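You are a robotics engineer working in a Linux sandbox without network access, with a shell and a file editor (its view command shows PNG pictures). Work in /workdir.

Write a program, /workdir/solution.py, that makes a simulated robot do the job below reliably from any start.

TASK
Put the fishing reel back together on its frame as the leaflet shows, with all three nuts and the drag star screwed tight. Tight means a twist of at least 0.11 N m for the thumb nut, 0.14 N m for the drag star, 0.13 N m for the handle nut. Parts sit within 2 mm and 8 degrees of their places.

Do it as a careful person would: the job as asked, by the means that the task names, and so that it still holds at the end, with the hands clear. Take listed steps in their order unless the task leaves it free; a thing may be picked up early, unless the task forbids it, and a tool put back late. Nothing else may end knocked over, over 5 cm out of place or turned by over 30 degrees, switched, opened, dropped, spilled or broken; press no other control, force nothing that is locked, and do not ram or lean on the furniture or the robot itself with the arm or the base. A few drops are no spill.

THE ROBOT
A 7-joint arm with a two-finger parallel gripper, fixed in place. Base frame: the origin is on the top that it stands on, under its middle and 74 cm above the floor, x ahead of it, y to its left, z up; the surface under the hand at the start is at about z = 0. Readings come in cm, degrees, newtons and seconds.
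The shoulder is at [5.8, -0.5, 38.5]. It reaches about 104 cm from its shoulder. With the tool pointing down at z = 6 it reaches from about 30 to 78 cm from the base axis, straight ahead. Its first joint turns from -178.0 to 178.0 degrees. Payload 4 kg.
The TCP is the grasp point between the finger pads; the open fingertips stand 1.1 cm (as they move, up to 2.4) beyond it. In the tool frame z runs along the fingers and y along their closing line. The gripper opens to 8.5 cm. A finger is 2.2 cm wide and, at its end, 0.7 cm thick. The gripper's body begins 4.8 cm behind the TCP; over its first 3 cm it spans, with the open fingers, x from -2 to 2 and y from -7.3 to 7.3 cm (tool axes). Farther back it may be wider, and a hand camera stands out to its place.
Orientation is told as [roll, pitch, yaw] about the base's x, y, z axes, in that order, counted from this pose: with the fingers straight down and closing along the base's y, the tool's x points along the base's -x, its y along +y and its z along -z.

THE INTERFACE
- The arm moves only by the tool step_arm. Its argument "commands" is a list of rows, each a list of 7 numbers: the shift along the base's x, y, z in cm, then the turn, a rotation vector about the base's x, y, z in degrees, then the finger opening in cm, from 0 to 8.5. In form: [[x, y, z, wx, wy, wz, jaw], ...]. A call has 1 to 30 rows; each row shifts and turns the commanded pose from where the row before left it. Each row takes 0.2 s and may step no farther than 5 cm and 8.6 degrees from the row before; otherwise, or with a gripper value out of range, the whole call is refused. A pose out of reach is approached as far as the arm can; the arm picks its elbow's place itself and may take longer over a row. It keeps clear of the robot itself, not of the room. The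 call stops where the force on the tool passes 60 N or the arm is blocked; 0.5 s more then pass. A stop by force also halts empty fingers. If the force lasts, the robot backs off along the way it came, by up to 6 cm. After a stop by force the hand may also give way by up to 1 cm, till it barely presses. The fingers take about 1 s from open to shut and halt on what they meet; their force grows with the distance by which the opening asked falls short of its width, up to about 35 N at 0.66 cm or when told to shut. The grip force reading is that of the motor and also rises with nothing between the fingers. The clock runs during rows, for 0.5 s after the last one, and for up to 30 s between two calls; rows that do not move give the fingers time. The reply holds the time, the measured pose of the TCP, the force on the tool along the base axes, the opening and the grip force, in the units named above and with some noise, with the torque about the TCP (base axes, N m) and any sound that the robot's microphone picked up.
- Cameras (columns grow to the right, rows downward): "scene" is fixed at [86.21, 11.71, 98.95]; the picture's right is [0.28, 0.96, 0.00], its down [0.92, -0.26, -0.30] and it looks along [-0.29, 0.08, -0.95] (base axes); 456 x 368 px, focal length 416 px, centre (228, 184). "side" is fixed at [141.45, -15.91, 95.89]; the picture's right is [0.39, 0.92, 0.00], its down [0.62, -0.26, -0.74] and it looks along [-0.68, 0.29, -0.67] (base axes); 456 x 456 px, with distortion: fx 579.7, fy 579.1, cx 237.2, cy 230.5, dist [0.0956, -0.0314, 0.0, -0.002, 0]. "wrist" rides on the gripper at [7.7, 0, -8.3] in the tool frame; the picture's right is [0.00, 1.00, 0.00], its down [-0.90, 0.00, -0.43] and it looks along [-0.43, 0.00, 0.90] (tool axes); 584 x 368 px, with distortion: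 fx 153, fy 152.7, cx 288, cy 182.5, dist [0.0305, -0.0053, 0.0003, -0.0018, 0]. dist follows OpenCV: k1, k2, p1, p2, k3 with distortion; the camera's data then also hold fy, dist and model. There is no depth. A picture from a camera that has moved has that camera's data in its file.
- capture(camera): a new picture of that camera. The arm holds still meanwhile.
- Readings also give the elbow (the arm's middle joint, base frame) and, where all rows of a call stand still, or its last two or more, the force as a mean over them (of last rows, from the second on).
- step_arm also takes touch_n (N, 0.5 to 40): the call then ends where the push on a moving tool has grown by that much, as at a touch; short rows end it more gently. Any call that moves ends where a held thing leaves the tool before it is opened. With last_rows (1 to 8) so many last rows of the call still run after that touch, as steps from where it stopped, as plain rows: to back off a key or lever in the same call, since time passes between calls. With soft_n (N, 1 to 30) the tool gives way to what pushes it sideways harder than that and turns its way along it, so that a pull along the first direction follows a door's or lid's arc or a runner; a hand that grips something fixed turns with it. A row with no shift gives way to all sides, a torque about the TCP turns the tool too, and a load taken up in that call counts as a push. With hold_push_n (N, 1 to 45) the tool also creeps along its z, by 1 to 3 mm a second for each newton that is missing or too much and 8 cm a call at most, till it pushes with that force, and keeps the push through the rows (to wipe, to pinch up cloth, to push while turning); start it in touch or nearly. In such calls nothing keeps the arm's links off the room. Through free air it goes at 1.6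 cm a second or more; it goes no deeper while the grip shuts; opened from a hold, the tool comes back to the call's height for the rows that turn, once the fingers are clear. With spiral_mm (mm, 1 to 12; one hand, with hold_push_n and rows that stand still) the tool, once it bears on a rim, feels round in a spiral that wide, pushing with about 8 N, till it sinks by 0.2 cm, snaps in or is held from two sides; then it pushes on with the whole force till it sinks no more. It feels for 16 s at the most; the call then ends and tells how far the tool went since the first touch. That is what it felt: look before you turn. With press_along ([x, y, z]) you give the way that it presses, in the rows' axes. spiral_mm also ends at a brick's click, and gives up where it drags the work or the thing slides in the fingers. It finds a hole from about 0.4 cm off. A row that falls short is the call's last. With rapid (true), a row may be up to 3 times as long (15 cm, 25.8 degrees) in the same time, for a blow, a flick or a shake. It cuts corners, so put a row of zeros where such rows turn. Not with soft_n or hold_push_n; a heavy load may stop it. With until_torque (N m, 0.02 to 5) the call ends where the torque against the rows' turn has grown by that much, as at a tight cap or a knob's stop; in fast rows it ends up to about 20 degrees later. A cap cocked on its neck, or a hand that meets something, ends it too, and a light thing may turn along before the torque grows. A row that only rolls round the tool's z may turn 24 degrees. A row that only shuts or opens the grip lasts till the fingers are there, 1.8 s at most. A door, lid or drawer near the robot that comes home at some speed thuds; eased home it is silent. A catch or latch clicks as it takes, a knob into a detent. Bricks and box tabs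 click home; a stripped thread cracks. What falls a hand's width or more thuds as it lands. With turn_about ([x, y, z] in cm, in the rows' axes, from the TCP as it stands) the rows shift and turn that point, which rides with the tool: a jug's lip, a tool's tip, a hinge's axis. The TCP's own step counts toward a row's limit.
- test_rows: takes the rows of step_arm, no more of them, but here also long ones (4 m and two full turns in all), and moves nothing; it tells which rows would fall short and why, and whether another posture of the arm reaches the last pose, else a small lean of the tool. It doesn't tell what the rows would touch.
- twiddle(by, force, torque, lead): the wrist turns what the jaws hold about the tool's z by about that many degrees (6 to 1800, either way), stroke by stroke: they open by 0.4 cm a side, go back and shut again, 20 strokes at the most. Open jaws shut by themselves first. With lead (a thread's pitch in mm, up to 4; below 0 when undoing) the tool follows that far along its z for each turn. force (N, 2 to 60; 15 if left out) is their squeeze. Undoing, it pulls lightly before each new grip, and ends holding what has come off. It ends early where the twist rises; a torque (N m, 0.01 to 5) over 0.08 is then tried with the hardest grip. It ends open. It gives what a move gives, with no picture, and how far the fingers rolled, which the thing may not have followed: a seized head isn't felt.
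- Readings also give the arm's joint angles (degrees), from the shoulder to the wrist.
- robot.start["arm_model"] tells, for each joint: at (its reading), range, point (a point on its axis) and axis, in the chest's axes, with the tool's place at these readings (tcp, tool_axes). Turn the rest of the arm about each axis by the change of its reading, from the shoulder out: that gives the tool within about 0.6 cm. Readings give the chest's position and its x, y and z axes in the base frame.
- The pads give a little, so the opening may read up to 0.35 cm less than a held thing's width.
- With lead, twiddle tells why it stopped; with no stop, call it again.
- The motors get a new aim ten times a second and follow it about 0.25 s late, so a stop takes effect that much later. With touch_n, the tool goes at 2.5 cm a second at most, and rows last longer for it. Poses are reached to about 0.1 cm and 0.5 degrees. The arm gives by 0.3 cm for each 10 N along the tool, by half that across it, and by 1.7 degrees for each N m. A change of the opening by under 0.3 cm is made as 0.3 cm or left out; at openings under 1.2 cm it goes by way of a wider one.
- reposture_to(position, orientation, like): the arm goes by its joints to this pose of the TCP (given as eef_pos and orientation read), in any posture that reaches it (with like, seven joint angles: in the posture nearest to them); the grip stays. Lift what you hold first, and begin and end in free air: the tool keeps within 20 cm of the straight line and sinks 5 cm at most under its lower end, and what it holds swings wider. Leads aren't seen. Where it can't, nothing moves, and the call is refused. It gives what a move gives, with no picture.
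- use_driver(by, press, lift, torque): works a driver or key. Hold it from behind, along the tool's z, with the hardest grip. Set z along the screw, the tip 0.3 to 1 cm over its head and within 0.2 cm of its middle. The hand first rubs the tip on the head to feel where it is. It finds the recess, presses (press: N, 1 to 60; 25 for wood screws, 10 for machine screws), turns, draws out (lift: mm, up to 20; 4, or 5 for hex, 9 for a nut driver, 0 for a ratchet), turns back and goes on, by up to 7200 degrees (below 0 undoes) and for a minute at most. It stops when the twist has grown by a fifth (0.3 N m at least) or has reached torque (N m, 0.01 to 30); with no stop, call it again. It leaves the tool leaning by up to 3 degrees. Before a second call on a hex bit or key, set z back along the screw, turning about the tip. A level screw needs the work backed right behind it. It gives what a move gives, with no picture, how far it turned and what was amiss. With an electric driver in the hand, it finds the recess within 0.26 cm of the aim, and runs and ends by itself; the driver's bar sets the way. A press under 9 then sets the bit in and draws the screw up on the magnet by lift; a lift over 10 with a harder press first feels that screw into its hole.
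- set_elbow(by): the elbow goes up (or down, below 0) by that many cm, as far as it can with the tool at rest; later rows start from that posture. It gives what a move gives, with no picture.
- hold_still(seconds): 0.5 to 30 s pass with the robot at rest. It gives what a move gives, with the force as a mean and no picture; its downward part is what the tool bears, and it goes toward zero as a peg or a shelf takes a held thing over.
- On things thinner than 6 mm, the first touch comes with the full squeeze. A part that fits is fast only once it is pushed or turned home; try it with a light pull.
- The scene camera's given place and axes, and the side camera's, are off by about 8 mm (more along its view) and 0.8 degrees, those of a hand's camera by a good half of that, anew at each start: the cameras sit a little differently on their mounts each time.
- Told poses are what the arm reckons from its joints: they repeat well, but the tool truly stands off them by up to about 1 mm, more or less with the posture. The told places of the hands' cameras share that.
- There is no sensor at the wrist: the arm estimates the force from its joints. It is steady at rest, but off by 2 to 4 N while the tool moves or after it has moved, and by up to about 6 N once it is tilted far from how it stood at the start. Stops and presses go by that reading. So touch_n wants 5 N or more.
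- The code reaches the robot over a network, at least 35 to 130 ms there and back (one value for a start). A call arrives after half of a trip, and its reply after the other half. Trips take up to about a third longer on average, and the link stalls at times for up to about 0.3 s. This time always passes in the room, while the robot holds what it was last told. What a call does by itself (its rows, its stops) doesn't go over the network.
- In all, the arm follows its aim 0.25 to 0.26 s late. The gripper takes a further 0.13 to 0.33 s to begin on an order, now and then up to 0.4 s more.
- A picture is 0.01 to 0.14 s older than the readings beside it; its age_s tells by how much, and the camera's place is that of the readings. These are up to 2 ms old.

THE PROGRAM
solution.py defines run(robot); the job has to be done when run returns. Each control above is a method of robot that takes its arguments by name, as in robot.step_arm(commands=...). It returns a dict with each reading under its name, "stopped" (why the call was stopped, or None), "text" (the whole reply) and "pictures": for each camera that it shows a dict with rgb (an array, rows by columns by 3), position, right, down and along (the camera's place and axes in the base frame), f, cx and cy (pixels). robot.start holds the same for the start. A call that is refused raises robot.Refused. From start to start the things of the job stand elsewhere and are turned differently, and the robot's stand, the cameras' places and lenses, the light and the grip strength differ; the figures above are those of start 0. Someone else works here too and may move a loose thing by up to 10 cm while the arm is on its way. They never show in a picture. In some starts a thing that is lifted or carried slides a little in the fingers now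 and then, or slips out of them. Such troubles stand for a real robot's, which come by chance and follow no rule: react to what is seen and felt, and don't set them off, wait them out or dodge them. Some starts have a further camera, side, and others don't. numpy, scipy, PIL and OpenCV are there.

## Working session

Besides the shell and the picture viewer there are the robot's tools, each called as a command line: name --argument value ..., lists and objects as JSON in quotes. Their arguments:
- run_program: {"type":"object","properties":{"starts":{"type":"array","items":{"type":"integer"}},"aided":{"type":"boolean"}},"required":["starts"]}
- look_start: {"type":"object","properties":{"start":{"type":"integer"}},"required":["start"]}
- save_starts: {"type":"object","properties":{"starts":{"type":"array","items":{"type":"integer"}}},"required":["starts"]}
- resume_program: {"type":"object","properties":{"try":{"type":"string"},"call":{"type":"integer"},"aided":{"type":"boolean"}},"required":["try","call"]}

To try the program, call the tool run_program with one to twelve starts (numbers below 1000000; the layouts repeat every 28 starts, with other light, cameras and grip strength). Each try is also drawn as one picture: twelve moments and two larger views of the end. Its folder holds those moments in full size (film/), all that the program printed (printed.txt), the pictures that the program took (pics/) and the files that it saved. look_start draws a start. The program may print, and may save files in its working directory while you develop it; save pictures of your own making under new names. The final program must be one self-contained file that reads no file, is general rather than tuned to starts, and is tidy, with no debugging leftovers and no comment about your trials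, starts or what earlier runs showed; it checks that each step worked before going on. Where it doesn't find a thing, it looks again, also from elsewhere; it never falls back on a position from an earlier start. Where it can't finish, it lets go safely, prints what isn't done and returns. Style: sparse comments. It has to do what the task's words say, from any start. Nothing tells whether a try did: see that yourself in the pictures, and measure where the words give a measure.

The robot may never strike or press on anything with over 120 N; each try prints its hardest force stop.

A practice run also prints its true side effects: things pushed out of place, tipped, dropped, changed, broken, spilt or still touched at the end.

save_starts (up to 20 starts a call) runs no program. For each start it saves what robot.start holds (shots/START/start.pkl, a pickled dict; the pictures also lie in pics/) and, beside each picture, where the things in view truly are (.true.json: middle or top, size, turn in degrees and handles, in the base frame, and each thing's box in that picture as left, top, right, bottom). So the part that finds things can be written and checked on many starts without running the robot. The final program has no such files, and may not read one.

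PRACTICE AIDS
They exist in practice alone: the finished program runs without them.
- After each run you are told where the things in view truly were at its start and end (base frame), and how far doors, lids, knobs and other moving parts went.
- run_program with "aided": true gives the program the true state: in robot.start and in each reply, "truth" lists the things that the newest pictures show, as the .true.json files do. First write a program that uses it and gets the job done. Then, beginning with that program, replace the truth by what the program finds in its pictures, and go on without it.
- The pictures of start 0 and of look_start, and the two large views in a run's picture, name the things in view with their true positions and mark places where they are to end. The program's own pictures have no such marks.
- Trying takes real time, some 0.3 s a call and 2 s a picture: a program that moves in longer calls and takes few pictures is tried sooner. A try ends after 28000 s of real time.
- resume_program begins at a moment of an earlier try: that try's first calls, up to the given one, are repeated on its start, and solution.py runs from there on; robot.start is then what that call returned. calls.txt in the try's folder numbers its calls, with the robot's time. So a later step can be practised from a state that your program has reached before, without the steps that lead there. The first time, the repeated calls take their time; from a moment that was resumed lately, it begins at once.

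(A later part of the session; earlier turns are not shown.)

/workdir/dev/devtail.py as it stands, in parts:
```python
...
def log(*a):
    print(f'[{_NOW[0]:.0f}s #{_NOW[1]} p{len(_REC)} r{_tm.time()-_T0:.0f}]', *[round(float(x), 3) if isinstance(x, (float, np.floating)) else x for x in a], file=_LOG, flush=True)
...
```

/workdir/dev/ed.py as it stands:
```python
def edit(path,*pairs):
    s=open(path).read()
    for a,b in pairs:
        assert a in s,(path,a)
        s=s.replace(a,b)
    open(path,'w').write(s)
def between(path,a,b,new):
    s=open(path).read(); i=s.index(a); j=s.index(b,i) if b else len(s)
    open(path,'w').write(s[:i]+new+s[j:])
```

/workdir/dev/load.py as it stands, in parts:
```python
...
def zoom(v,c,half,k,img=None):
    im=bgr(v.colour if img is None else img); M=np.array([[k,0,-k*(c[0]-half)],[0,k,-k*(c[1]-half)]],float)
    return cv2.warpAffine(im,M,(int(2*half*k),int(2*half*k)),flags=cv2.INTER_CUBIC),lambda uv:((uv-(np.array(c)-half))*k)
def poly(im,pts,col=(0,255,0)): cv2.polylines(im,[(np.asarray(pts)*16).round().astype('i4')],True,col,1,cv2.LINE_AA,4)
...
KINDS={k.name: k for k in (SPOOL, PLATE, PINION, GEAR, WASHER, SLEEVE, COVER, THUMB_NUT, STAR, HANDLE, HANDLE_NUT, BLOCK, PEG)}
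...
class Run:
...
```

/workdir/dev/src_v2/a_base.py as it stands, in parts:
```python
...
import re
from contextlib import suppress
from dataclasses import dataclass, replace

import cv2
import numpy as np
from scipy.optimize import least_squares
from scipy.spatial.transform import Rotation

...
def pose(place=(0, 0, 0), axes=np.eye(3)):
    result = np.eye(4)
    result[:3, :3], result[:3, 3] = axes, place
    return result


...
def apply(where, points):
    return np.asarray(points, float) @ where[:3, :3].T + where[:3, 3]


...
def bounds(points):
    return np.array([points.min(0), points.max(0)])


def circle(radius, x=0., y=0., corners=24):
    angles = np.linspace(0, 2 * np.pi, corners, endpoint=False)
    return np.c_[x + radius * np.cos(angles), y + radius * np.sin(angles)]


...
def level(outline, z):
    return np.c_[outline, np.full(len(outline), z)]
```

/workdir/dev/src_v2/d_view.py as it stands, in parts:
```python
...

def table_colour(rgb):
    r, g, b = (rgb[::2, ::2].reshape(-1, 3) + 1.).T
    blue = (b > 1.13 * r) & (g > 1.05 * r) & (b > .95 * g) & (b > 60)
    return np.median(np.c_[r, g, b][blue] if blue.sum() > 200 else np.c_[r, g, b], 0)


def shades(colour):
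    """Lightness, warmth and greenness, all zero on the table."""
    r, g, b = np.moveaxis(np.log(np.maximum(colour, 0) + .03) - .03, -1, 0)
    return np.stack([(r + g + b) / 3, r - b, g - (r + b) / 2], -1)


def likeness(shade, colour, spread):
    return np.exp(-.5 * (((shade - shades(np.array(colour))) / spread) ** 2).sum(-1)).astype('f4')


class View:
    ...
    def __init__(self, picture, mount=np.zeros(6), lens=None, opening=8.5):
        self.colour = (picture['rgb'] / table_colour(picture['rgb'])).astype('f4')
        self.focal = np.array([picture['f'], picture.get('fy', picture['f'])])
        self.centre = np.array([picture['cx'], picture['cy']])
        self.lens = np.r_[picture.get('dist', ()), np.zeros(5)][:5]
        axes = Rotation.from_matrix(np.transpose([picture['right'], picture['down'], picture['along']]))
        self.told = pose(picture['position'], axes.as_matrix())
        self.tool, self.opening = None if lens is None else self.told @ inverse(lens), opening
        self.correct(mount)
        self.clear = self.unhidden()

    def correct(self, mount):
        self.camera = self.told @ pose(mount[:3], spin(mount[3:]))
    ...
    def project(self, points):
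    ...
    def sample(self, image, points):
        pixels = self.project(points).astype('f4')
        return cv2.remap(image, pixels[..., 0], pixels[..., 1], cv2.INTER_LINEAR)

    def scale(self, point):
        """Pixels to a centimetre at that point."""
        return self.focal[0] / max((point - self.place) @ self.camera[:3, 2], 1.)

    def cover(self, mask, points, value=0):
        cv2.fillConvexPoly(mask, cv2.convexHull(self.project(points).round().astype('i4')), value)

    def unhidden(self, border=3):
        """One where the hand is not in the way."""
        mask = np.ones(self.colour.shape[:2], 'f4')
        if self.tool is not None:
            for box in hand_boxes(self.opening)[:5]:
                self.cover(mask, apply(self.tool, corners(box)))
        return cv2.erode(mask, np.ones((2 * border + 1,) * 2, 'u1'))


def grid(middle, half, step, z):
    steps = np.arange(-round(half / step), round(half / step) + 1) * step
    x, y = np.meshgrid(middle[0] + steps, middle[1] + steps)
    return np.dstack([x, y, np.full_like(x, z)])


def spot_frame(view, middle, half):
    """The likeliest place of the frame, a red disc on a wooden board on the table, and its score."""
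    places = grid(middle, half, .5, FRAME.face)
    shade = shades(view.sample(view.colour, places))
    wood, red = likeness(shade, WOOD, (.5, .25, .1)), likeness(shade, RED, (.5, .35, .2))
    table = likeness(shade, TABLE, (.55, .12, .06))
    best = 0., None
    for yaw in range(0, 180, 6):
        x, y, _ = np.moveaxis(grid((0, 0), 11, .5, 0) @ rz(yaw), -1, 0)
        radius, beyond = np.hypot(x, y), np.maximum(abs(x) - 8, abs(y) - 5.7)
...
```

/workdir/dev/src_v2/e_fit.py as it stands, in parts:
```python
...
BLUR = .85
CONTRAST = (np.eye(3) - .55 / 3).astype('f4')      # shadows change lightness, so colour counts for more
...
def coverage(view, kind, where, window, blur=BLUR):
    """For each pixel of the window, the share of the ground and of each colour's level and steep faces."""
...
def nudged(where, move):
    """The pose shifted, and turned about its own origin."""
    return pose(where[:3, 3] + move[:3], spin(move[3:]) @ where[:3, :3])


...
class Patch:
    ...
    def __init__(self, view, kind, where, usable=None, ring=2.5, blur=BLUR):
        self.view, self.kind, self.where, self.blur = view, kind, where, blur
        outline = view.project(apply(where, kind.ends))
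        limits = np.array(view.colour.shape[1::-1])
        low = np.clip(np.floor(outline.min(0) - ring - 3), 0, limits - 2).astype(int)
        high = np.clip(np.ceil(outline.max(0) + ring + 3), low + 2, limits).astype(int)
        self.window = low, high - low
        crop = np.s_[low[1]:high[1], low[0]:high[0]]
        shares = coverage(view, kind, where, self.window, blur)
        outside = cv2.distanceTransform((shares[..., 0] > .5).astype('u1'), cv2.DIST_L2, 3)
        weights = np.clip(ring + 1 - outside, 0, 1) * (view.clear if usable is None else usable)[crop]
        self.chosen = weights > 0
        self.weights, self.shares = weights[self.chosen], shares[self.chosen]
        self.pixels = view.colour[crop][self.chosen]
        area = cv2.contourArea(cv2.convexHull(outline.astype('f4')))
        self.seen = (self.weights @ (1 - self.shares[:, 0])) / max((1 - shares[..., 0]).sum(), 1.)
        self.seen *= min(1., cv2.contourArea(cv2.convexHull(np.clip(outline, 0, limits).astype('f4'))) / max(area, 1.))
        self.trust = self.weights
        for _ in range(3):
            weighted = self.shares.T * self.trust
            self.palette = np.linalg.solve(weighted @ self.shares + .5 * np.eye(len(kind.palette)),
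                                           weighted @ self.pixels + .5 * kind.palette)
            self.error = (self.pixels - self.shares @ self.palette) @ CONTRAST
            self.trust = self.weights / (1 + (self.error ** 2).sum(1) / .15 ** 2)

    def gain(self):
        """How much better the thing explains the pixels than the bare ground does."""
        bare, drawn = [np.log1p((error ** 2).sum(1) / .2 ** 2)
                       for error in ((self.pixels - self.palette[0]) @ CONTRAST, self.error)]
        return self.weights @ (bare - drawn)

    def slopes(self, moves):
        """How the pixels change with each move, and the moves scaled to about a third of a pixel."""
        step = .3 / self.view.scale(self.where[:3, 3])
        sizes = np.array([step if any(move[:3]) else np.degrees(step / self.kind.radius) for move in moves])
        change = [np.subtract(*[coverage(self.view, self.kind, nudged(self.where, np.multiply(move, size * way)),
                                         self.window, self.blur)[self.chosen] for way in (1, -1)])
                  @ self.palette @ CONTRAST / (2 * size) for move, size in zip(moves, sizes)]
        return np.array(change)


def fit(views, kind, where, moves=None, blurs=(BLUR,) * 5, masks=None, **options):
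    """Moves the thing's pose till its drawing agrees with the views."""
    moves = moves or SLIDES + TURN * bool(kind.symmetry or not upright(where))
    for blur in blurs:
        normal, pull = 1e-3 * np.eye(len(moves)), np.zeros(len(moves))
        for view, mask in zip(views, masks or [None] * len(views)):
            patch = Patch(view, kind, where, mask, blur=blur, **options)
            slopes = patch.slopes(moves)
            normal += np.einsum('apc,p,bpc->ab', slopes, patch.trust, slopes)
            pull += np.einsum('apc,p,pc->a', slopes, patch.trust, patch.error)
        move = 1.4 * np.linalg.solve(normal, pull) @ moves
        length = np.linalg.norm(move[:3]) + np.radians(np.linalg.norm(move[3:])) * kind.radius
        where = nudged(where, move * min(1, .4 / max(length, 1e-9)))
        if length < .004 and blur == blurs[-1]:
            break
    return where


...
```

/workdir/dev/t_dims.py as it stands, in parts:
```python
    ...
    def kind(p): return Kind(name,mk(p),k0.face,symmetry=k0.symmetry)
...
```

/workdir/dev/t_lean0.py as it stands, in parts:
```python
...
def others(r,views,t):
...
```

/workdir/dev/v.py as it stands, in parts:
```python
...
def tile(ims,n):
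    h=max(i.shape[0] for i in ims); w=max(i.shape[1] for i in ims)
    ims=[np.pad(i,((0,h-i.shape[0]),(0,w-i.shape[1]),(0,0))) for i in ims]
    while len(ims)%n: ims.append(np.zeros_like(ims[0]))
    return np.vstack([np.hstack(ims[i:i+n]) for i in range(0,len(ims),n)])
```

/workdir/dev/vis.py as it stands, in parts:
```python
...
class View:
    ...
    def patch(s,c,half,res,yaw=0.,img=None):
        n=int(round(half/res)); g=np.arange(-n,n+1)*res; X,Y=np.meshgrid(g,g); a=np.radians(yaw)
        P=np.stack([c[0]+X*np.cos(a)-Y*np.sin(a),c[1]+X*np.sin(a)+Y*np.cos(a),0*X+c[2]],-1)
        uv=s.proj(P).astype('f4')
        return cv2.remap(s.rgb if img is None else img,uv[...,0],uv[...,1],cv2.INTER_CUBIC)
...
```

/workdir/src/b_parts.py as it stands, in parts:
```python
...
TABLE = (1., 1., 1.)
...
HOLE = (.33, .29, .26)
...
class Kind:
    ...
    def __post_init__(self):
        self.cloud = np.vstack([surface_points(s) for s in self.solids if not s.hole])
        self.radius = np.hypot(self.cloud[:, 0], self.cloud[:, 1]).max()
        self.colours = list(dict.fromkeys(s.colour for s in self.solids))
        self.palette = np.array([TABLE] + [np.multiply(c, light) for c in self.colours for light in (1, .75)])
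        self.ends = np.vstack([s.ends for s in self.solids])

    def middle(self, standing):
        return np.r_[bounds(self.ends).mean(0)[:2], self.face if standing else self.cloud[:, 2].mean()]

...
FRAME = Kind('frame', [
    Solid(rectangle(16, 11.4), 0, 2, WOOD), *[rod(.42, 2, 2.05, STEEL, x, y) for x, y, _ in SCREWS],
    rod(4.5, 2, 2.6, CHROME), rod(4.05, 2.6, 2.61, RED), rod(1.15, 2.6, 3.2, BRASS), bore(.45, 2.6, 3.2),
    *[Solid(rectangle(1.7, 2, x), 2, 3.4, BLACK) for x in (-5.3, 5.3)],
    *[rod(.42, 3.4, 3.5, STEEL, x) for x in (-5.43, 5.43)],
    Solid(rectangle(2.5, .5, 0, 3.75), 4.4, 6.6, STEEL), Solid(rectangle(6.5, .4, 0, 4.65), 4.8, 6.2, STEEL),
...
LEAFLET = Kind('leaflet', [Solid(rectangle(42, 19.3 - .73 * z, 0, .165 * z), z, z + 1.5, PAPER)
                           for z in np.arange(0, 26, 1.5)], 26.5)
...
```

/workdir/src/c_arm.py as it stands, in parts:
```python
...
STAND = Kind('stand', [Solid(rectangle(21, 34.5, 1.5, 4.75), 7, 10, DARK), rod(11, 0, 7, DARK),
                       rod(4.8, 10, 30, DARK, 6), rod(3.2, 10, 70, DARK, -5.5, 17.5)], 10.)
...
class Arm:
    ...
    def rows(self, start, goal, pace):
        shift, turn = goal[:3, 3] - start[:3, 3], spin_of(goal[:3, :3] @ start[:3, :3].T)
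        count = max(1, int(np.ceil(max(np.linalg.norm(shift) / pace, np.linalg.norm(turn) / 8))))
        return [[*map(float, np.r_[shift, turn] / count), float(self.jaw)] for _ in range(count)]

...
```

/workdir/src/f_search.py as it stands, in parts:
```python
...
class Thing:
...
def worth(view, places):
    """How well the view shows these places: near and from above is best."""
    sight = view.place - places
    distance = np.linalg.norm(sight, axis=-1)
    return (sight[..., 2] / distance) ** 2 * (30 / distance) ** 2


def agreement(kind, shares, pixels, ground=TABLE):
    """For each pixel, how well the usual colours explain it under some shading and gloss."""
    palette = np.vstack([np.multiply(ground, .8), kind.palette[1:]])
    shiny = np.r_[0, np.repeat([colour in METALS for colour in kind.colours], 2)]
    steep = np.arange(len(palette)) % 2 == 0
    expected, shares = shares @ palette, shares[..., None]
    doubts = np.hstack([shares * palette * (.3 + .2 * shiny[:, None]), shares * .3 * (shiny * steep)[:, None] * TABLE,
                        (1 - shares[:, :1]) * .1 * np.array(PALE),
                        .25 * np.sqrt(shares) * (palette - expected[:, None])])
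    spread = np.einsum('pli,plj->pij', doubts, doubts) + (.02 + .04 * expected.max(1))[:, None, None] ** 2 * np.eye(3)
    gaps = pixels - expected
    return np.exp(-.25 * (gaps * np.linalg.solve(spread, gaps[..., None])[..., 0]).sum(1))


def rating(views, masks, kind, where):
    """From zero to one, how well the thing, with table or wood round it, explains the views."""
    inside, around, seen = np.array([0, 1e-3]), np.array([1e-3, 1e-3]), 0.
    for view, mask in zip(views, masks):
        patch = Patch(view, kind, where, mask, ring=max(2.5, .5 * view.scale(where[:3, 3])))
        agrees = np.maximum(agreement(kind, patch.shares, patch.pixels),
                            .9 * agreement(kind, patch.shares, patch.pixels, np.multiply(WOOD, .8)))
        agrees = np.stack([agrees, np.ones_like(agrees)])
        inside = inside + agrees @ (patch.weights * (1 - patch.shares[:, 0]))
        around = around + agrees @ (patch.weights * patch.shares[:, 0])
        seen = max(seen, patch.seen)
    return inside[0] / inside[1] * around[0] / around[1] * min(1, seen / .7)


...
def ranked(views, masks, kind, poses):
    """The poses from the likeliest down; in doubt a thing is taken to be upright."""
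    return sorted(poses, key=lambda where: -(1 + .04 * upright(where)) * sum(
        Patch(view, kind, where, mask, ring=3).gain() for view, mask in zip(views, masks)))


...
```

```bash
cd /workdir; cp -r src dev/src_v3; cat > dev/p1.py <<'EOF'
exec(open('/workdir/dev/ed.py').read())
edit('/workdir/src/a_base.py',('from contextlib import suppress\n','from contextlib import suppress\nfrom copy import copy\n'),
 ('from scipy.optimize','from scipy.ndimage import gaussian_filter\nfrom scipy.optimize'))
edit('/workdir/src/d_view.py',
("""        self.clear = self.unhidden()
""","""        self.clear = self.unhidden()
        self.ground, self.heights = np.broadcast_to(np.float32(1), self.colour.shape), None
"""),
("""        return cv2.erode(mask, np.ones((2 * border + 1,) * 2, 'u1'))
""","""        return cv2.erode(mask, np.ones((2 * border + 1,) * 2, 'u1'))

    def against(self, things):
        \"\"\"The same view, with the colours and the heights that these things show as its ground.\"\"\"
        layers = []
        for thing, solid in ((thing, solid) for thing in things for solid in thing.kind.solids):
            steps = np.linspace(solid.bottom, solid.top, 2 + int((solid.top - solid.bottom) / .6))
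            rings = [apply(thing.pose, level(solid.outline, z)) for z in steps]
            layers += [(np.vstack(pair), np.multiply(solid.colour, .75)) for pair in zip(rings, rings[1:]) if not solid.hole]
            layers.append((max(rings[0], rings[-1], key=lambda ring: ring[:, 2].mean()), solid.colour))
        image = np.dstack([np.ones_like(self.colour), np.zeros_like(self.clear)])
        for points, colour in sorted(layers, key=lambda layer: round(layer[0][:, 2].mean(), 3)):
            self.cover(image, points, (*colour, points[:, 2].mean()))
        view = copy(self)
        view.ground = cv2.GaussianBlur(image[..., :3], (0, 0), 1)
        view.heights = cv2.dilate(image[..., 3], np.ones((3, 3), 'u1'))
        return view
"""))
edit('/workdir/src/e_fit.py',
("""        self.pixels = view.colour[crop][self.chosen]
""","""        self.pixels, self.ground = view.colour[crop][self.chosen], view.ground[crop][self.chosen]
        plain = self.pixels - self.shares[:, :1] * (self.ground - 1)
"""),
("weighted @ self.pixels + .5","weighted @ plain + .5"),
("self.error = (self.pixels - self.shares @ self.palette)","self.error = (plain - self.shares @ self.palette)"),
("((self.pixels - self.palette[0]) @ CONTRAST","((self.pixels - self.ground + 1 - self.palette[0]) @ CONTRAST"),
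("""        change = [np.subtract(*[coverage(self.view, self.kind, nudged(self.where, np.multiply(move, size * way)),
                                         self.window, self.blur)[self.chosen] for way in (1, -1)])
                  @ self.palette @ CONTRAST / (2 * size) for move, size in zip(moves, sizes)]
        return np.array(change)
""","""        change = np.array([np.subtract(*[coverage(self.view, self.kind, nudged(self.where, np.multiply(move, size * way)),
                                                  self.window, self.blur)[self.chosen] for way in (1, -1)]) / (2 * size)
                           for move, size in zip(moves, sizes)])
        return (change @ self.palette + change[..., :1] * (self.ground - 1)) @ CONTRAST
"""))
edit('/workdir/src/f_search.py',
("""    palette = np.vstack([np.multiply(ground, .8), kind.palette[1:]])
""","""    palette = np.tile(kind.palette, (len(pixels), 1, 1))
    palette[:, 0] = np.multiply(ground, .8)
"""),
("""    steep = np.arange(len(palette)) % 2 == 0
    expected, shares = shares @ palette, shares[..., None]
""","""    steep, shares = np.arange(len(kind.palette)) % 2 == 0, shares[..., None]
    expected = (shares * palette).sum(1)
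"""),
("np.maximum(agreement(kind, patch.shares, patch.pixels),","np.maximum(agreement(kind, patch.shares, patch.pixels, patch.ground),"))
EOF
python dev/p1.py
cat > dev/t_back.py <<'EOF'
exec(open('/workdir/dev/load.py').read())
def drops(only=None):
    for p in sorted(glob.glob('/workdir/runs/%s_start*/rec.pkl'%os.environ.get('RUN','018'))):
        r=Run(p.split('/')[-2])
        for n,d in enumerate(r.x['drops']):
            if 'last' not in d or (only and not only(r,d)): continue
            d['things']=[Thing(STAND,np.eye(4)),Thing(FRAME,r.x['frame']),Thing(LEAFLET,r.x['leaflet'])]+[Thing(KINDS[a],b,c) for a,b,c in d['known'] if b is not None and a in KINDS]
            yield r,d
if __name__=='__main__' and sys.argv[0].endswith('t_back.py'):
    ims=[]
    for r,d in drops(lambda r,d:'close' in d and d['last']>d['close']):
        v=r.view(d['close']); ts=[t for t in v.truth or [] if t['name']==d['name']]
        if not ts: continue
        t=min(ts,key=lambda t:np.linalg.norm(v.project(t['centre'])-v.centre)); c=np.array(t['centre'])
        if c[2]<2.2: continue
        t0=time.time(); w=v.against(d['things']); dt=time.time()-t0
        half=70
        ims.append(np.vstack([zoom(v,v.project(c),half,100/half)[0],zoom(v,v.project(c),half,100/half,w.ground)[0]]))
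        if len(ims)==12: break
    print(dt); ims=[cv2.resize(i,(200,400)) for i in ims]
    cv2.imwrite('/workdir/pics/m.png',np.vstack([np.hstack(ims[i:i+6]) for i in range(0,len(ims),6)]))
EOF
rm -f pics/m.png; python dev/t_back.py
```

```text
0.05691885948181152
```

View /workdir/pics/m.png

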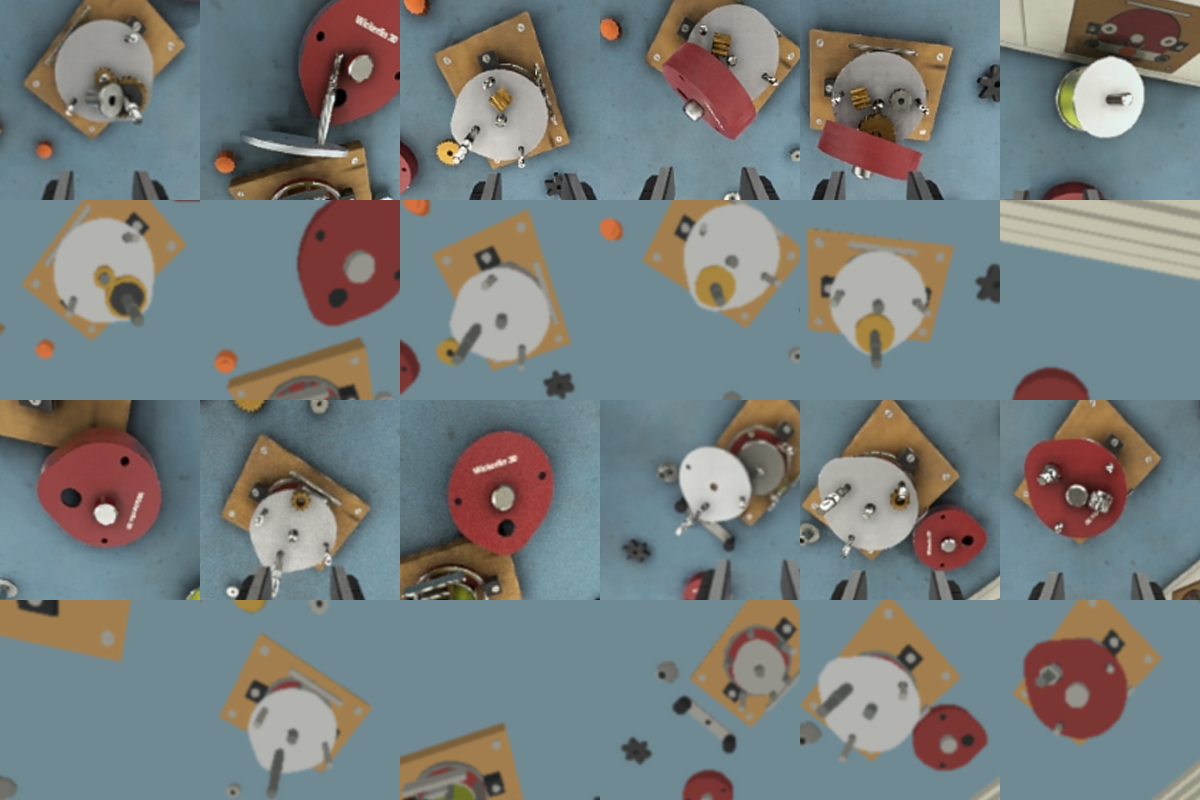

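```bash
cd /workdir; cat >> src/f_search.py <<'EOF'


def in_sight(views, height):
    """For each view, one where nothing known hides what is at this height."""
    return [view.clear * (view.heights < height + .3) for view in views]


def strays(views, kind, middle, half, count=2):
    """The places in space at which the views agree on the thing's colours and their ground has none such."""
    step = max(.4, half / 60)
    places = np.stack([grid(middle, half, step, z) for z in np.arange(.3, 17, step)])
    sums, weights = np.zeros(places.shape[:3]), .1
    for view in views:
        seen, known = [np.max([likeness(shades(image), colour, (.45, .2, .11)) for colour in kind.hues], 0)
                       for image in (view.colour, view.ground)]
        image = np.dstack([cv2.blur(seen, (3, 3)), 1 - .9 * cv2.dilate(known, np.ones((3, 3), 'u1')), view.clear, view.heights])
        seen, novel, clear, heights = np.moveaxis([view.sample(image, layer) for layer in places], -1, 0)
        weight = novel * clear * (heights < places[..., 2]) * np.minimum(worth(view, places), 1)
        sums, weights = sums + weight * np.log(seen * novel + .1), weights + weight
    scores, found = gaussian_filter(np.exp((sums - .23) / weights) - .1, kind.radius / step / 2, mode='constant'), []
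    for _ in range(count):
        found.append(places.reshape(-1, 3)[scores.argmax()])
        scores[np.linalg.norm(places - found[-1], axis=-1) < kind.radius + 2] = 0
    return found


def free_fit(views, kind, guesses):
    """The best pose near one of the guesses for a thing that may lean in any way."""
    masks = in_sight(views, apply(guesses[0], kind.middle(False))[2])
    for keep, blurs in ((12, (2.5, 2.5, 2, 2, 1.5, 1.5)), (4, (1.5, 1.2, 1.2, 1, 1, 1)), (2, (1,) + (BLUR,) * 7)):
        guesses = [fit(views, kind, guess, [*np.eye(6)[:3], *np.c_[np.zeros((3, 3)), guess[:3, :3].T][:2 + bool(kind.symmetry)]], blurs, masks)
                   for guess in ranked(views, masks, kind, guesses)[:keep]]
    return ranked(views, masks, kind, guesses)[0]


def tumbles(kind, place):
    """Poses of all sorts with the thing's middle at that place."""
    turns = [*Rotation.random(40 + kind.symmetry, random_state=0).as_matrix(), *map(rz, range(0, kind.symmetry + 1, 30))]
    return [pose(place - axes @ kind.middle(False), axes) for axes in turns]
EOF
python - <<'EOF'
exec(open('/workdir/dev/ed.py').read())
edit('/workdir/src/b_parts.py',("""        self.palette = np.array([TABLE]""","""        self.hues = [colour for colour in self.colours if colour != HOLE]
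        self.palette = np.array([TABLE]"""))
EOF
cat > dev/t_any.py <<'EOF'
exec(open('/workdir/dev/t_back.py').read())
part=int(sys.argv[1]); ims=[]
for n,(r,d) in enumerate(drops(lambda r,d:'close' in d and d['last']>d['close']+1)):
    if n%2!=part: continue
    vs=[r.view(i) for i in range(d['close'],d['last'])]; v=vs[0]; k=KINDS[d['name']]
    ts=[t for t in v.truth or [] if t['name']==d['name']]
    if not ts: continue
    t=min(ts,key=lambda t:np.linalg.norm(v.project(t['centre'])-v.centre)); c=np.array(t['centre'])
    t0=time.time(); ws=[v.against(d['things']) for v in vs]
    ps=strays(ws,k,c+(2,-1,0),8); t1=time.time()
    w=free_fit(ws,k,tumbles(k,ps[0])); mid=apply(w,k.middle(False))
    sc=rating(ws,in_sight(ws,mid[2]),k,w)
    print(n,r.path[9:],k.name[-6:],'z',c[2],'t',t['tilt'],'peak %.1f %.1f'%tuple(np.linalg.norm(p-c) for p in ps),'fit %.2f t%.0f sc %.2f'%(np.linalg.norm(apply(w,bounds(k.ends).mean(0))-c),np.degrees(np.arccos(w[2,2])),sc),'%.0fs %.0fs'%(t1-t0,time.time()-t1),flush=True)
EOF
export OMP_NUM_THREADS=1 OPENBLAS_NUM_THREADS=1; (python dev/t_any.py 0 > /tmp/a0 2>&1 & python dev/t_any.py 1 > /tmp/a1 2>&1; wait); cat /tmp/a0 /tmp/a1 | sort -n
```

```text
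0 10 sleeve z 10.3 t 137 peak 1.6 11.7 fit 0.19 t139 sc 0.55 0s 3s
1 11  plate z 3.1 t 111 peak 3.1 11.6 fit 3.83 t35 sc 0.21 0s 25s
2 11  cover z 2.1 t 170 peak 2.1 9.3 fit 1.37 t158 sc 0.42 0s 28s
3 11 mb nut z 0.8 t 0 peak 6.9 4.0 fit 6.99 t108 sc 0.39 0s 3s
4 11 g star z 2.1 t 90 peak 0.3 4.5 fit 0.35 t92 sc 0.57 0s 5s
5 12 pinion z 9.6 t 90 peak 0.4 8.0 fit 0.14 t69 sc 0.66 0s 2s
6 12 washer z 1.6 t 180 peak 0.7 5.7 fit 0.04 t175 sc 0.70 0s 3s
7 12  cover z 11.7 t 70 peak 1.0 7.2 fit 0.22 t70 sc 0.50 0s 18s
8 12 mb nut z 9.7 t 0 peak 7.6 8.0 fit 7.09 t148 sc 0.07 0s 2s
9 12 mb nut z 0.9 t 90 peak 0.3 3.2 fit 0.15 t90 sc 0.71 0s 2s
10 13  spool z 3.9 t 19 peak 0.2 4.9 fit 0.05 t18 sc 0.50 0s 9s
11 13  cover z 3.0 t 15 peak 1.4 8.5 fit 0.10 t14 sc 0.64 0s 24s
12 13 mb nut z 0.9 t 90 peak 1.3 15.8 fit 2.09 t111 sc 0.29 0s 2s
13 15 pinion z 9.6 t 0 peak 10.2 7.6 fit 11.69 t142 sc 0.00 0s 2s
14 16  cover z 2.9 t 13 peak 1.6 8.7 fit 0.03 t13 sc 0.59 0s 24s
15 2 n gear z 1.7 t 90 peak 0.6 12.2 fit 0.15 t89 sc 0.60 0s 3s
16 2 sleeve z 1.0 t 105 peak 1.6 7.5 fit 2.77 t43 sc 0.34 0s 4s
17 2 mb nut z 0.9 t 90 peak 2.5 2.7 fit 6.31 t83 sc 0.17 0s 3s
18 2 mb nut z 0.9 t 90 peak 5.5 1.9 fit 4.72 t113 sc 0.59 0s 2s
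19 20  plate z 11.2 t 17 peak 4.2 3.7 fit 0.11 t16 sc 0.73 0s 14s
20 24 pinion z 9.6 t 0 peak 8.4 6.0 fit 8.08 t137 sc 0.47 0s 2s
21 24 mb nut z 12.2 t 89 peak 0.5 7.2 fit 0.25 t154 sc 0.48 0s 3s
22 24 g star z 11.8 t 0 peak 1.3 9.6 fit 0.20 t167 sc 0.44 0s 6s
23 7 washer z 9.6 t 25 peak 0.7 4.1 fit 0.27 t23 sc 0.77 0s 3s
24 7 sleeve z 1.4 t 0 peak 15.2 13.3 fit 18.11 t32 sc 0.15 0s 7s
25 7  cover z 2.3 t 6 peak 2.1 9.4 fit 0.66 t3 sc 0.49 0s 29s
26 7 mb nut z 0.9 t 90 peak 15.8 0.6 fit 17.02 t116 sc 0.37 0s 3s
27 9  plate z 4.7 t 15 peak 1.3 7.1 fit 0.32 t13 sc 0.67 0s 17s
28 9 pinion z 8.9 t 0 peak 9.6 7.3 fit 8.56 t141 sc 0.59 0s 2s
29 9 n gear z 0.5 t 180 peak 1.1 5.1 fit 0.58 t4 sc 0.55 0s 4s
30 9 sleeve z 1.0 t 107 peak 0.7 7.1 fit 0.26 t101 sc 0.53 0s 4s
31 9 handle z 0.9 t 88 peak 7.7 13.7 fit 8.06 t73 sc 0.00 0s 2s
```

```bash
cd /workdir; cat > dev/t_any2.py <<'EOF'
exec(open('/workdir/dev/t_back.py').read())
want=[int(a) for a in sys.argv[1:]]; rows=[]
for n,(r,d) in enumerate(drops(lambda r,d:'close' in d and d['last']>d['close']+1)):
    if n not in want: continue
    vs=[r.view(i) for i in range(d['close'],d['last'])]; v=vs[0]; k=KINDS[d['name']]
    ts=[t for t in v.truth or [] if t['name']==d['name']]
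    t=min(ts,key=lambda t:np.linalg.norm(v.project(t['centre'])-v.centre)); c=np.array(t['centre'])
    ws=[v.against(d['things']) for v in vs]; ps=strays(ws,k,c+(2,-1,0),8); row=[]
    for w in (ws*2)[:3]:
        im,f=zoom(w,w.project(c),66,1.5)
        cv2.circle(im,tuple(f(w.project(c)).astype(int)),9,(0,255,0),1)
        for p,col in zip(ps,((0,0,255),(255,0,255))): cv2.circle(im,tuple(f(w.project(p)).astype(int)),5,col,1)
        cv2.putText(im,f"{n} {d['name'][-6:]}",(2,12),0,.42,(255,255,255),1); row.append(im)
    rows.append(np.hstack(row))
rows+=[0*rows[0]]*(len(rows)%2)
cv2.imwrite('/workdir/pics/m.png',np.vstack([np.hstack(rows[i:i+2]) for i in range(0,len(rows),2)]))
EOF
rm -f pics/m.png; python dev/t_any2.py 3 8 13 17 18 20 24 26 28 31
```

```text
(no output)
```

View /workdir/pics/m.png

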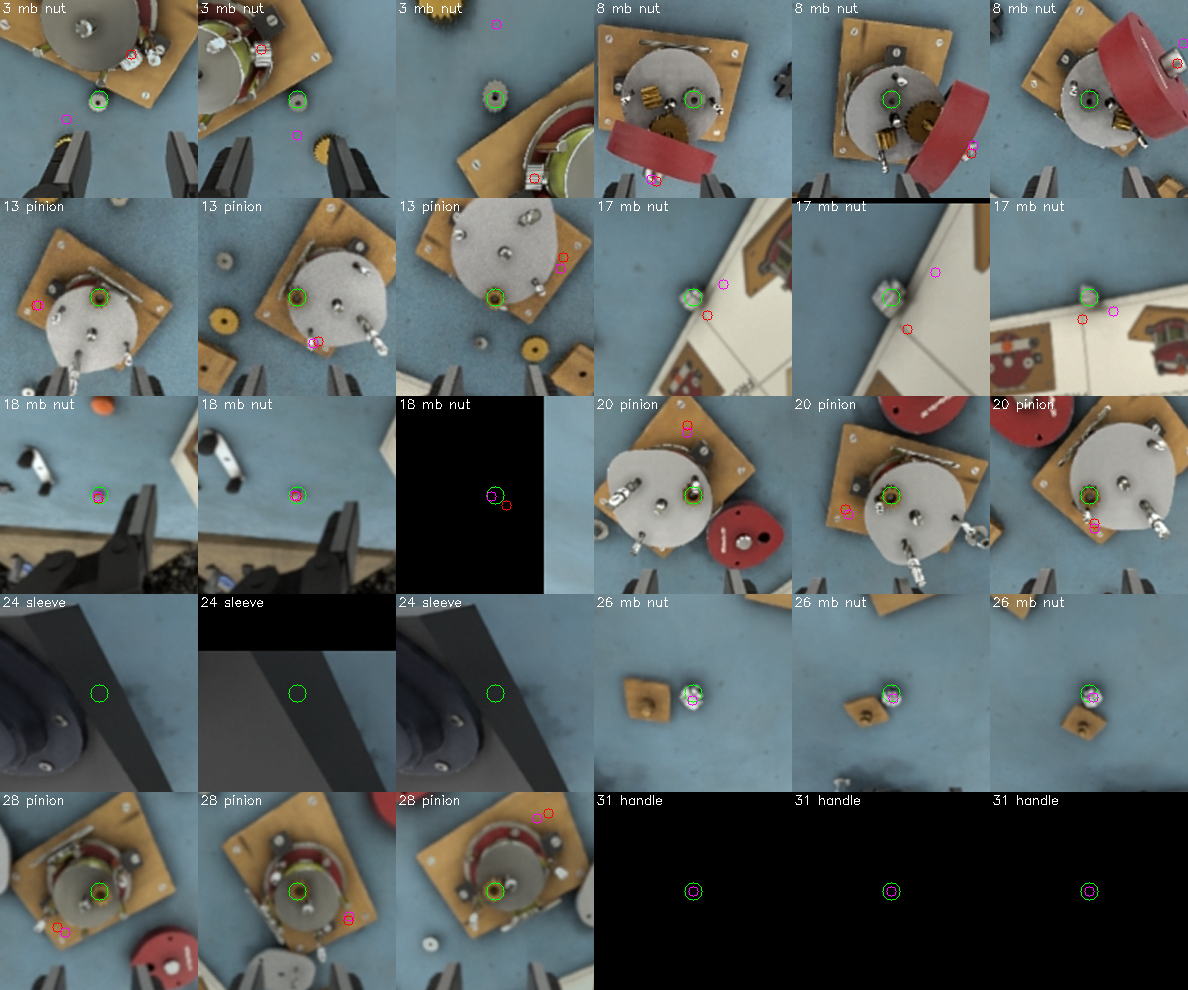

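```bash
cd /workdir; cat > dev/p2.py <<'EOF'
exec(open('/workdir/dev/ed.py').read())
between('/workdir/src/d_view.py','    def against(self','\n\ndef grid','''    def against(self, things):
        """The same view, with these things drawn as its ground in the colours that the picture gives them."""
        layers, labels = [], {}
        for thing, solid in ((thing, solid) for thing in things for solid in thing.kind.solids):
            steps = np.linspace(solid.bottom, solid.top, 2 + int((solid.top - solid.bottom) / .6))
            rings = [apply(thing.pose, level(solid.outline, z)) for z in steps]
            label = labels.setdefault((thing.kind, solid.colour), 2 * len(labels) + 1)
            layers += [(np.vstack(pair), label) for pair in zip(rings, rings[1:]) if not solid.hole]
            layers.append((max(rings[0], rings[-1], key=lambda ring: ring[:, 2].mean()), label + 1))
        image = np.zeros((*self.clear.shape, 2), 'f4')
        for points, label in sorted(layers, key=lambda layer: round(layer[0][:, 2].mean(), 3)):
            self.cover(image, points, (label, points[:, 2].mean()))
        ground = np.ones_like(self.colour)
        for label in np.unique(image[..., 0][self.clear > 0])[1:]:
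            ground[image[..., 0] == label] = np.median(self.colour[image[..., 0] * self.clear == label], 0)
        view = copy(self)
        view.ground, view.heights = cv2.GaussianBlur(ground, (0, 0), 1), cv2.dilate(image[..., 1], SQUARE)
        return view

    def strangeness(self):
        """For each pixel, from zero to one, how unlike its ground it is."""
        shade, ground = shades(self.colour), shades(self.ground)
        excess = np.maximum(shade - cv2.dilate(ground, SQUARE), (cv2.erode(ground, SQUARE) - shade) * (.5, 1, 1))
        return 1 - np.exp(-.5 * ((np.maximum(excess, 0) / (.2, .12, .07)) ** 2).sum(-1))
''')
edit('/workdir/src/d_view.py',("def table_colour","SQUARE = np.ones((3, 3), 'u1')\n\n\ndef table_colour"))
edit('/workdir/src/b_parts.py',("""        self.hues = [colour for colour in self.colours if colour != HOLE]\n""",""))
between('/workdir/src/f_search.py','def strays','def free_fit','''def strays(views, kind, middle, half, count=3):
    """The places in space at which the views agree on the thing's colours where their ground has others."""
    step = max(.4, half / 60)
    places = np.stack([grid(middle, half, step, z) for z in np.arange(.3, 17, step)])
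    sums, weights = np.log(.1) * .15, .15
    for view in views:
        alike = np.max([likeness(shades(view.colour), colour, (.6, .25, .13)) for colour in kind.colours], 0)
        image = np.dstack([cv2.blur(alike * view.strangeness(), (3, 3)), view.clear, view.heights]).astype('f4')
        signs, clear, heights = np.moveaxis([view.sample(image, layer) for layer in places], -1, 0)
        weight = clear * (heights < places[..., 2]) * np.minimum(worth(view, places), 1)
        sums, weights = sums + weight * np.log(signs + .1), weights + weight
    scores, found = gaussian_filter(np.exp(sums / weights) - .1, kind.radius / step / 2, mode='constant'), []
    for _ in range(count):
        found.append(places.reshape(-1, 3)[scores.argmax()])
        scores[np.linalg.norm(places - found[-1], axis=-1) < kind.radius + 1.5] = 0
    return found


''')
EOF
python dev/p2.py
cat > dev/t_peak.py <<'EOF'
exec(open('/workdir/dev/t_back.py').read())
for n,(r,d) in enumerate(drops(lambda r,d:'close' in d and d['last']>d['close']+1)):
    vs=[r.view(i) for i in range(d['close'],d['last'])]; v=vs[0]; k=KINDS[d['name']]
    ts=[t for t in v.truth or [] if t['name']==d['name']]
    if not ts or n in (24,31,18): continue
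    t=min(ts,key=lambda t:np.linalg.norm(v.project(t['centre'])-v.centre)); c=np.array(t['centre'])
    ws=[v.against(d['things']) for v in vs]
    ps=strays(ws,k,c+(2,-1,0),8)
    far=[r.view(i).against(d['things']) for i in range(d['first']+1,d['first']+4)]
    qs=strays(far,k,d['here'],20)
    print(n,r.path[9:],k.name[-6:],'z',c[2],'t',t['tilt'],'peak %.1f %.1f %.1f'%tuple(np.linalg.norm(p-c) for p in ps),'far %.1f %.1f %.1f'%tuple(np.linalg.norm(p-c) for p in qs),'away %.0f'%np.linalg.norm((c-d['here'])[:2]),flush=True)
EOF
python dev/t_peak.py
```

```text
0 10 sleeve z 10.3 t 137 peak 1.7 4.3 12.4 far 1.2 13.6 12.5 away 2
1 11  plate z 3.1 t 111 peak 3.1 7.7 4.6 far 4.1 9.4 32.1 away 15
2 11  cover z 2.1 t 170 peak 2.0 8.7 7.6 far 16.6 2.7 17.4 away 15
3 11 mb nut z 0.8 t 0 peak 6.8 8.6 1.3 far 21.4 22.4 20.6 away 9
4 11 g star z 2.1 t 90 peak 0.3 4.0 3.9 far 1.1 15.8 19.8 away 8
5 12 pinion z 9.6 t 90 peak 0.4 2.7 8.4 far 0.4 16.9 4.6 away 2
6 12 washer z 1.6 t 180 peak 0.7 3.6 5.3 far 1.1 4.1 22.7 away 6
7 12  cover z 11.7 t 70 peak 1.9 5.8 7.4 far 0.5 6.7 7.3 away 3
8 12 mb nut z 9.7 t 0 peak 2.5 4.0 3.4 far 1.8 3.0 22.3 away 4
9 12 mb nut z 0.9 t 90 peak 0.3 2.9 16.0 far 0.6 23.4 20.5 away 7
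10 13  spool z 3.9 t 19 peak 0.8 3.6 4.5 far 36.0 38.9 33.2 away 28
11 13  cover z 3.0 t 15 peak 0.9 7.5 6.1 far 1.4 8.2 17.8 away 4
12 13 mb nut z 0.9 t 90 peak 0.7 2.9 5.3 far 1.8 23.7 24.0 away 20
13 15 pinion z 9.6 t 0 peak 0.4 10.2 9.7 far 0.3 16.0 13.9 away 4
14 16  cover z 2.9 t 13 peak 1.0 7.6 7.5 far 1.8 8.3 18.3 away 4
15 2 n gear z 1.7 t 90 peak 0.5 3.5 6.7 far 0.8 4.3 10.7 away 12
16 2 sleeve z 1.0 t 105 peak 1.0 3.8 2.5 far 11.0 21.6 10.5 away 7
17 2 mb nut z 0.9 t 90 peak 3.1 3.1 4.6 far 28.7 28.2 26.9 away 18
19 20  plate z 11.2 t 17 peak 4.2 3.8 9.9 far 5.3 3.3 10.6 away 6
20 24 pinion z 9.6 t 0 peak 9.9 9.9 8.3 far 10.6 10.6 9.1 away 1
21 24 mb nut z 12.2 t 89 peak 0.5 8.7 2.9 far 22.0 21.5 23.7 away 3
22 24 g star z 11.8 t 0 peak 1.3 2.9 5.0 far 0.9 16.0 19.0 away 3
23 7 washer z 9.6 t 25 peak 0.7 3.6 9.1 far 0.3 10.8 17.0 away 3
25 7  cover z 2.3 t 6 peak 1.9 8.4 5.2 far 1.8 8.4 7.2 away 3
26 7 mb nut z 0.9 t 90 peak 0.3 14.3 13.0 far 3.2 24.4 4.4 away 18
27 9  plate z 4.7 t 15 peak 1.5 6.2 6.7 far 2.9 6.9 6.7 away 3
28 9 pinion z 8.9 t 0 peak 0.5 6.0 9.0 far 11.8 23.5 21.8 away 1
29 9 n gear z 0.5 t 180 peak 1.6 4.9 6.8 far 1.4 23.6 4.7 away 14
30 9 sleeve z 1.0 t 107 peak 0.5 7.1 5.4 far 18.8 17.3 0.5 away 4
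```

```bash
cd /workdir; cat > dev/p3.py <<'EOF'
exec(open('/workdir/dev/ed.py').read())
edit('/workdir/src/e_fit.py',("masks=None, **options):","masks=None, stride=.4, **options):"),("min(1, .4 / max(length","min(1, stride / max(length"))
between('/workdir/src/f_search.py','def strays',None,'''def strays(views, kind, middle, half, supports, count=3):
    """The places on the table or the supports at which the views agree on the thing's colours instead of the ground's."""
    step = max(.4, half / 60)
    places = np.stack([grid(middle, half, step, z) for z in np.arange(.3, 17, step)])
    sums, weights = np.log(.1) * .4, .4
    for view in views:
        alike = np.max([likeness(shades(view.colour), colour, (.6, .25, .13)) for colour in kind.colours], 0)
        image = np.dstack([cv2.blur(alike * view.strangeness(), (3, 3)), view.clear, view.heights]).astype('f4')
        signs, clear, heights = np.moveaxis([view.sample(image, layer) for layer in places], -1, 0)
        weight = clear * (heights < places[..., 2]) * np.minimum(worth(view, places), 1)
        sums, weights = sums + weight * np.log(signs + .1), weights + weight
    scores, found = gaussian_filter(np.exp(sums / weights) - .1, kind.radius / step / 2, mode='constant'), []
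    scores *= np.minimum(KDTree(supports).query(places, distance_upper_bound=9)[0], places[..., 2]) < kind.radius + 1
    for _ in range(count):
        found.append(places.reshape(-1, 3)[scores.argmax()])
        scores[np.linalg.norm(places - found[-1], axis=-1) < kind.radius + 1.5] = 0
    return found


def free_fit(views, kind, guesses):
    """The best pose near one of the guesses for a thing that may lean in any way."""
    masks = in_sight(views, apply(guesses[0], kind.middle(False))[2])
    for keep, blurs, stride in ((24, (3, 3, 2.5, 2, 1.5), .3 * kind.radius + .2), (6, (1.5, 1.5, 1.2, 1.2, 1, 1), .6), (3, (BLUR,) * 8, .4)):
        guesses = [fit(views, kind, guess, [*np.eye(6)[:3], *np.c_[np.zeros((3, 3)), guess[:3, :3].T][:2 + bool(kind.symmetry)]], blurs, masks, stride, ring=blurs[0] + 2)
                   for guess in ranked(views, masks, kind, guesses)[:keep]]
    return ranked(views, masks, kind, guesses)[0]


def tumbles(kind, place):
    """Poses of all sorts with the thing's middle at that place."""
    turns = [*Rotation.random(40 + kind.symmetry, random_state=0).as_matrix(), *map(rz, range(0, kind.symmetry + 1, 30))]
    return [pose(place - axes @ kind.middle(False), axes) for axes in turns]
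''')
edit('/workdir/src/a_base.py',('from scipy.spatial.transform','from scipy.spatial import KDTree\nfrom scipy.spatial.transform'))
edit('/workdir/dev/t_peak.py',("c+(2,-1,0),8)","c+(2,-1,0),8,sup)"),("d['here'],20)","d['here'],20,sup)"),("    ws=[","    sup=np.vstack([t.cloud for t in d['things'] if t.kind not in (STAND,LEAFLET)])\n    ws=["))
edit('/workdir/dev/t_any.py',("c+(2,-1,0),8)","c+(2,-1,0),8,sup,2)"),("    t0=time","    sup=np.vstack([t.cloud for t in d['things'] if t.kind not in (STAND,LEAFLET)])\n    t0=time"),("if not ts: continue","if not ts or n in (24,31,18,3): continue"))
EOF
python dev/p3.py; export OMP_NUM_THREADS=1 OPENBLAS_NUM_THREADS=1; python dev/t_peak.py | awk '{print $1,$3,$4,$(NF-9),$(NF-8),$(NF-7),$(NF-6),$(NF-5),$(NF-4),$(NF-3),$(NF-2)}' | paste - -;  (python dev/t_any.py 0 > /tmp/a0 2>&1 & python dev/t_any.py 1 > /tmp/a1 2>&1; wait); cat /tmp/a0 /tmp/a1 | sort -n
```

```text
0 sleeve z peak 1.7 4.3 12.4 far 1.5 13.6 12.8	1 plate z peak 2.8 8.5 6.0 far 4.1 9.4 15.9
2 cover z peak 2.1 7.3 6.5 far 16.3 3.0 17.3	3 mb nut peak 6.8 8.6 1.3 far 21.4 20.5 22.6
4 g star peak 0.3 4.0 3.9 far 1.1 15.8 19.4	5 pinion z peak 0.4 2.7 8.4 far 0.4 16.8 4.6
6 washer z peak 0.7 5.3 4.7 far 1.1 5.7 7.0	7 cover z peak 1.6 5.7 6.8 far 0.5 6.6 7.2
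8 mb nut peak 2.5 4.0 2.1 far 1.8 2.8 22.3	9 mb nut peak 0.3 2.5 8.0 far 0.6 25.9 15.2
10 spool z peak 0.8 4.5 4.7 far 35.6 33.2 31.3	11 cover z peak 0.9 7.5 6.1 far 1.4 8.0 6.4
12 mb nut peak 0.7 2.9 5.3 far 1.8 14.2 18.6	13 pinion z peak 0.4 10.2 9.4 far 0.3 16.0 13.7
14 cover z peak 1.0 7.6 6.8 far 1.8 8.3 7.6	15 n gear peak 0.5 6.6 11.3 far 0.8 4.1 10.7
16 sleeve z peak 1.3 2.7 4.0 far 11.0 21.6 9.9	17 mb nut peak 3.1 3.1 4.6 far 29.1 27.3 27.3
19 plate z peak 3.8 3.9 9.7 far 5.3 3.3 10.6	20 pinion z peak 9.5 9.6 8.1 far 10.4 10.2 8.4
21 mb nut peak 0.5 8.7 10.8 far 0.6 19.0 17.8	22 g star peak 1.3 5.0 2.9 far 0.9 10.5 3.1
23 washer z peak 0.7 3.6 9.1 far 0.3 10.8 3.2	25 cover z peak 1.9 5.2 7.4 far 1.8 7.2 5.7
26 mb nut peak 0.3 10.3 8.7 far 24.4 3.2 15.2	27 plate z peak 1.5 6.6 6.7 far 2.9 6.9 9.2
28 pinion z peak 0.5 5.6 9.6 far 11.8 0.2 9.7	29 n gear peak 1.6 4.9 6.8 far 1.4 23.6 4.7
30 sleeve z peak 0.5 7.1 5.4 far 17.9 0.9 18.7	
0 10 sleeve z 10.3 t 137 peak 1.7 4.3 fit 1.42 t162 sc 0.53 1s 7s
1 11  plate z 3.1 t 111 peak 2.8 8.5 fit 0.32 t110 sc 0.37 1s 33s
2 11  cover z 2.1 t 170 peak 2.1 7.3 fit 1.41 t159 sc 0.42 1s 38s
4 11 g star z 2.1 t 90 peak 0.3 4.0 fit 0.32 t93 sc 0.57 0s 6s
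5 12 pinion z 9.6 t 90 peak 0.4 2.7 fit 0.15 t69 sc 0.67 1s 3s
6 12 washer z 1.6 t 180 peak 0.7 5.3 fit 0.03 t4 sc 0.73 1s 3s
7 12  cover z 11.7 t 70 peak 1.6 5.7 fit 0.20 t70 sc 0.43 1s 17s
8 12 mb nut z 9.7 t 0 peak 2.5 4.0 fit 3.34 t43 sc 0.37 0s 3s
9 12 mb nut z 0.9 t 90 peak 0.3 2.5 fit 0.16 t91 sc 0.71 0s 3s
10 13  spool z 3.9 t 19 peak 0.8 4.5 fit 1.51 t162 sc 0.52 0s 10s
11 13  cover z 3.0 t 15 peak 0.9 7.5 fit 0.11 t14 sc 0.65 0s 22s
12 13 mb nut z 0.9 t 90 peak 0.7 2.9 fit 0.13 t88 sc 0.43 0s 2s
13 15 pinion z 9.6 t 0 peak 0.4 10.2 fit 0.12 t7 sc 0.60 0s 3s
14 16  cover z 2.9 t 13 peak 1.0 7.6 fit 0.03 t13 sc 0.60 0s 28s
15 2 n gear z 1.7 t 90 peak 0.5 6.6 fit 0.14 t91 sc 0.60 0s 3s
16 2 sleeve z 1.0 t 105 peak 1.3 2.7 fit 3.45 t122 sc 0.34 1s 6s
17 2 mb nut z 0.9 t 90 peak 3.1 3.1 fit 5.23 t81 sc 0.27 0s 3s
19 20  plate z 11.2 t 17 peak 3.8 3.9 fit 0.08 t17 sc 0.78 1s 18s
20 24 pinion z 9.6 t 0 peak 9.5 9.6 fit 6.40 t123 sc 0.23 1s 3s
21 24 mb nut z 12.2 t 89 peak 0.5 8.7 fit 0.24 t156 sc 0.54 1s 4s
22 24 g star z 11.8 t 0 peak 1.3 5.0 fit 0.20 t169 sc 0.45 1s 9s
23 7 washer z 9.6 t 25 peak 0.7 3.6 fit 0.22 t27 sc 0.77 1s 5s
25 7  cover z 2.3 t 6 peak 1.9 5.2 fit 0.74 t3 sc 0.52 1s 40s
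26 7 mb nut z 0.9 t 90 peak 0.3 10.3 fit 0.22 t86 sc 0.68 1s 4s
27 9  plate z 4.7 t 15 peak 1.5 6.6 fit 0.29 t14 sc 0.68 1s 29s
28 9 pinion z 8.9 t 0 peak 0.5 5.6 fit 0.23 t175 sc 0.62 1s 4s
29 9 n gear z 0.5 t 180 peak 1.6 4.9 fit 0.55 t3 sc 0.54 1s 7s
30 9 sleeve z 1.0 t 107 peak 0.5 7.1 fit 0.26 t101 sc 0.53 1s 7s
```

```bash
cd /workdir; cat > dev/t_any2.py <<'EOF'
exec(open('/workdir/dev/t_back.py').read())
want=[int(a) for a in sys.argv[1:]]; rows=[]
def draw(im,f,w,k,where,col=(0,255,0)):
    for s in k.solids:
        if not s.hole:
            for z in (s.bottom,s.top): poly(im,f(w.project(apply(where,level(s.outline,z)))),col)
for n,(r,d) in enumerate(drops(lambda r,d:'close' in d and d['last']>d['close']+1)):
    if n not in want: continue
    vs=[r.view(i) for i in range(d['close'],d['last'])]; v=vs[0]; k=KINDS[d['name']]
    ts=[t for t in v.truth or [] if t['name']==d['name']]
    t=min(ts,key=lambda t:np.linalg.norm(v.project(t['centre'])-v.centre)); c=np.array(t['centre'])
    sup=np.vstack([t.cloud for t in d['things'] if t.kind not in (STAND,LEAFLET)])
    ws=[v.against(d['things']) for v in vs]; ps=strays(ws,k,c+(2,-1,0),8,sup); row=[]
    where=free_fit(ws,k,tumbles(k,ps[0]))
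    for w in (ws*2)[:3]:
        half=int(w.scale(c)*(k.radius+2)); im,f=zoom(w,w.project(c),half,99/half); im=im.copy(); draw(im,f,w,k,where)
        cv2.putText(im,f"{n} {d['name'][-6:]}",(2,12),0,.42,(255,255,255),1); row.append(cv2.resize(im,(198,198)))
    rows.append(np.hstack(row))
rows+=[0*rows[0]]*(len(rows)%2)
cv2.imwrite('/workdir/pics/m.png',np.vstack([np.hstack(rows[i:i+2]) for i in range(0,len(rows),2)]))
EOF
rm -f pics/m.png; python dev/t_any2.py 0 2 5 10 16 21 25 29
```

```text
(no output)
```

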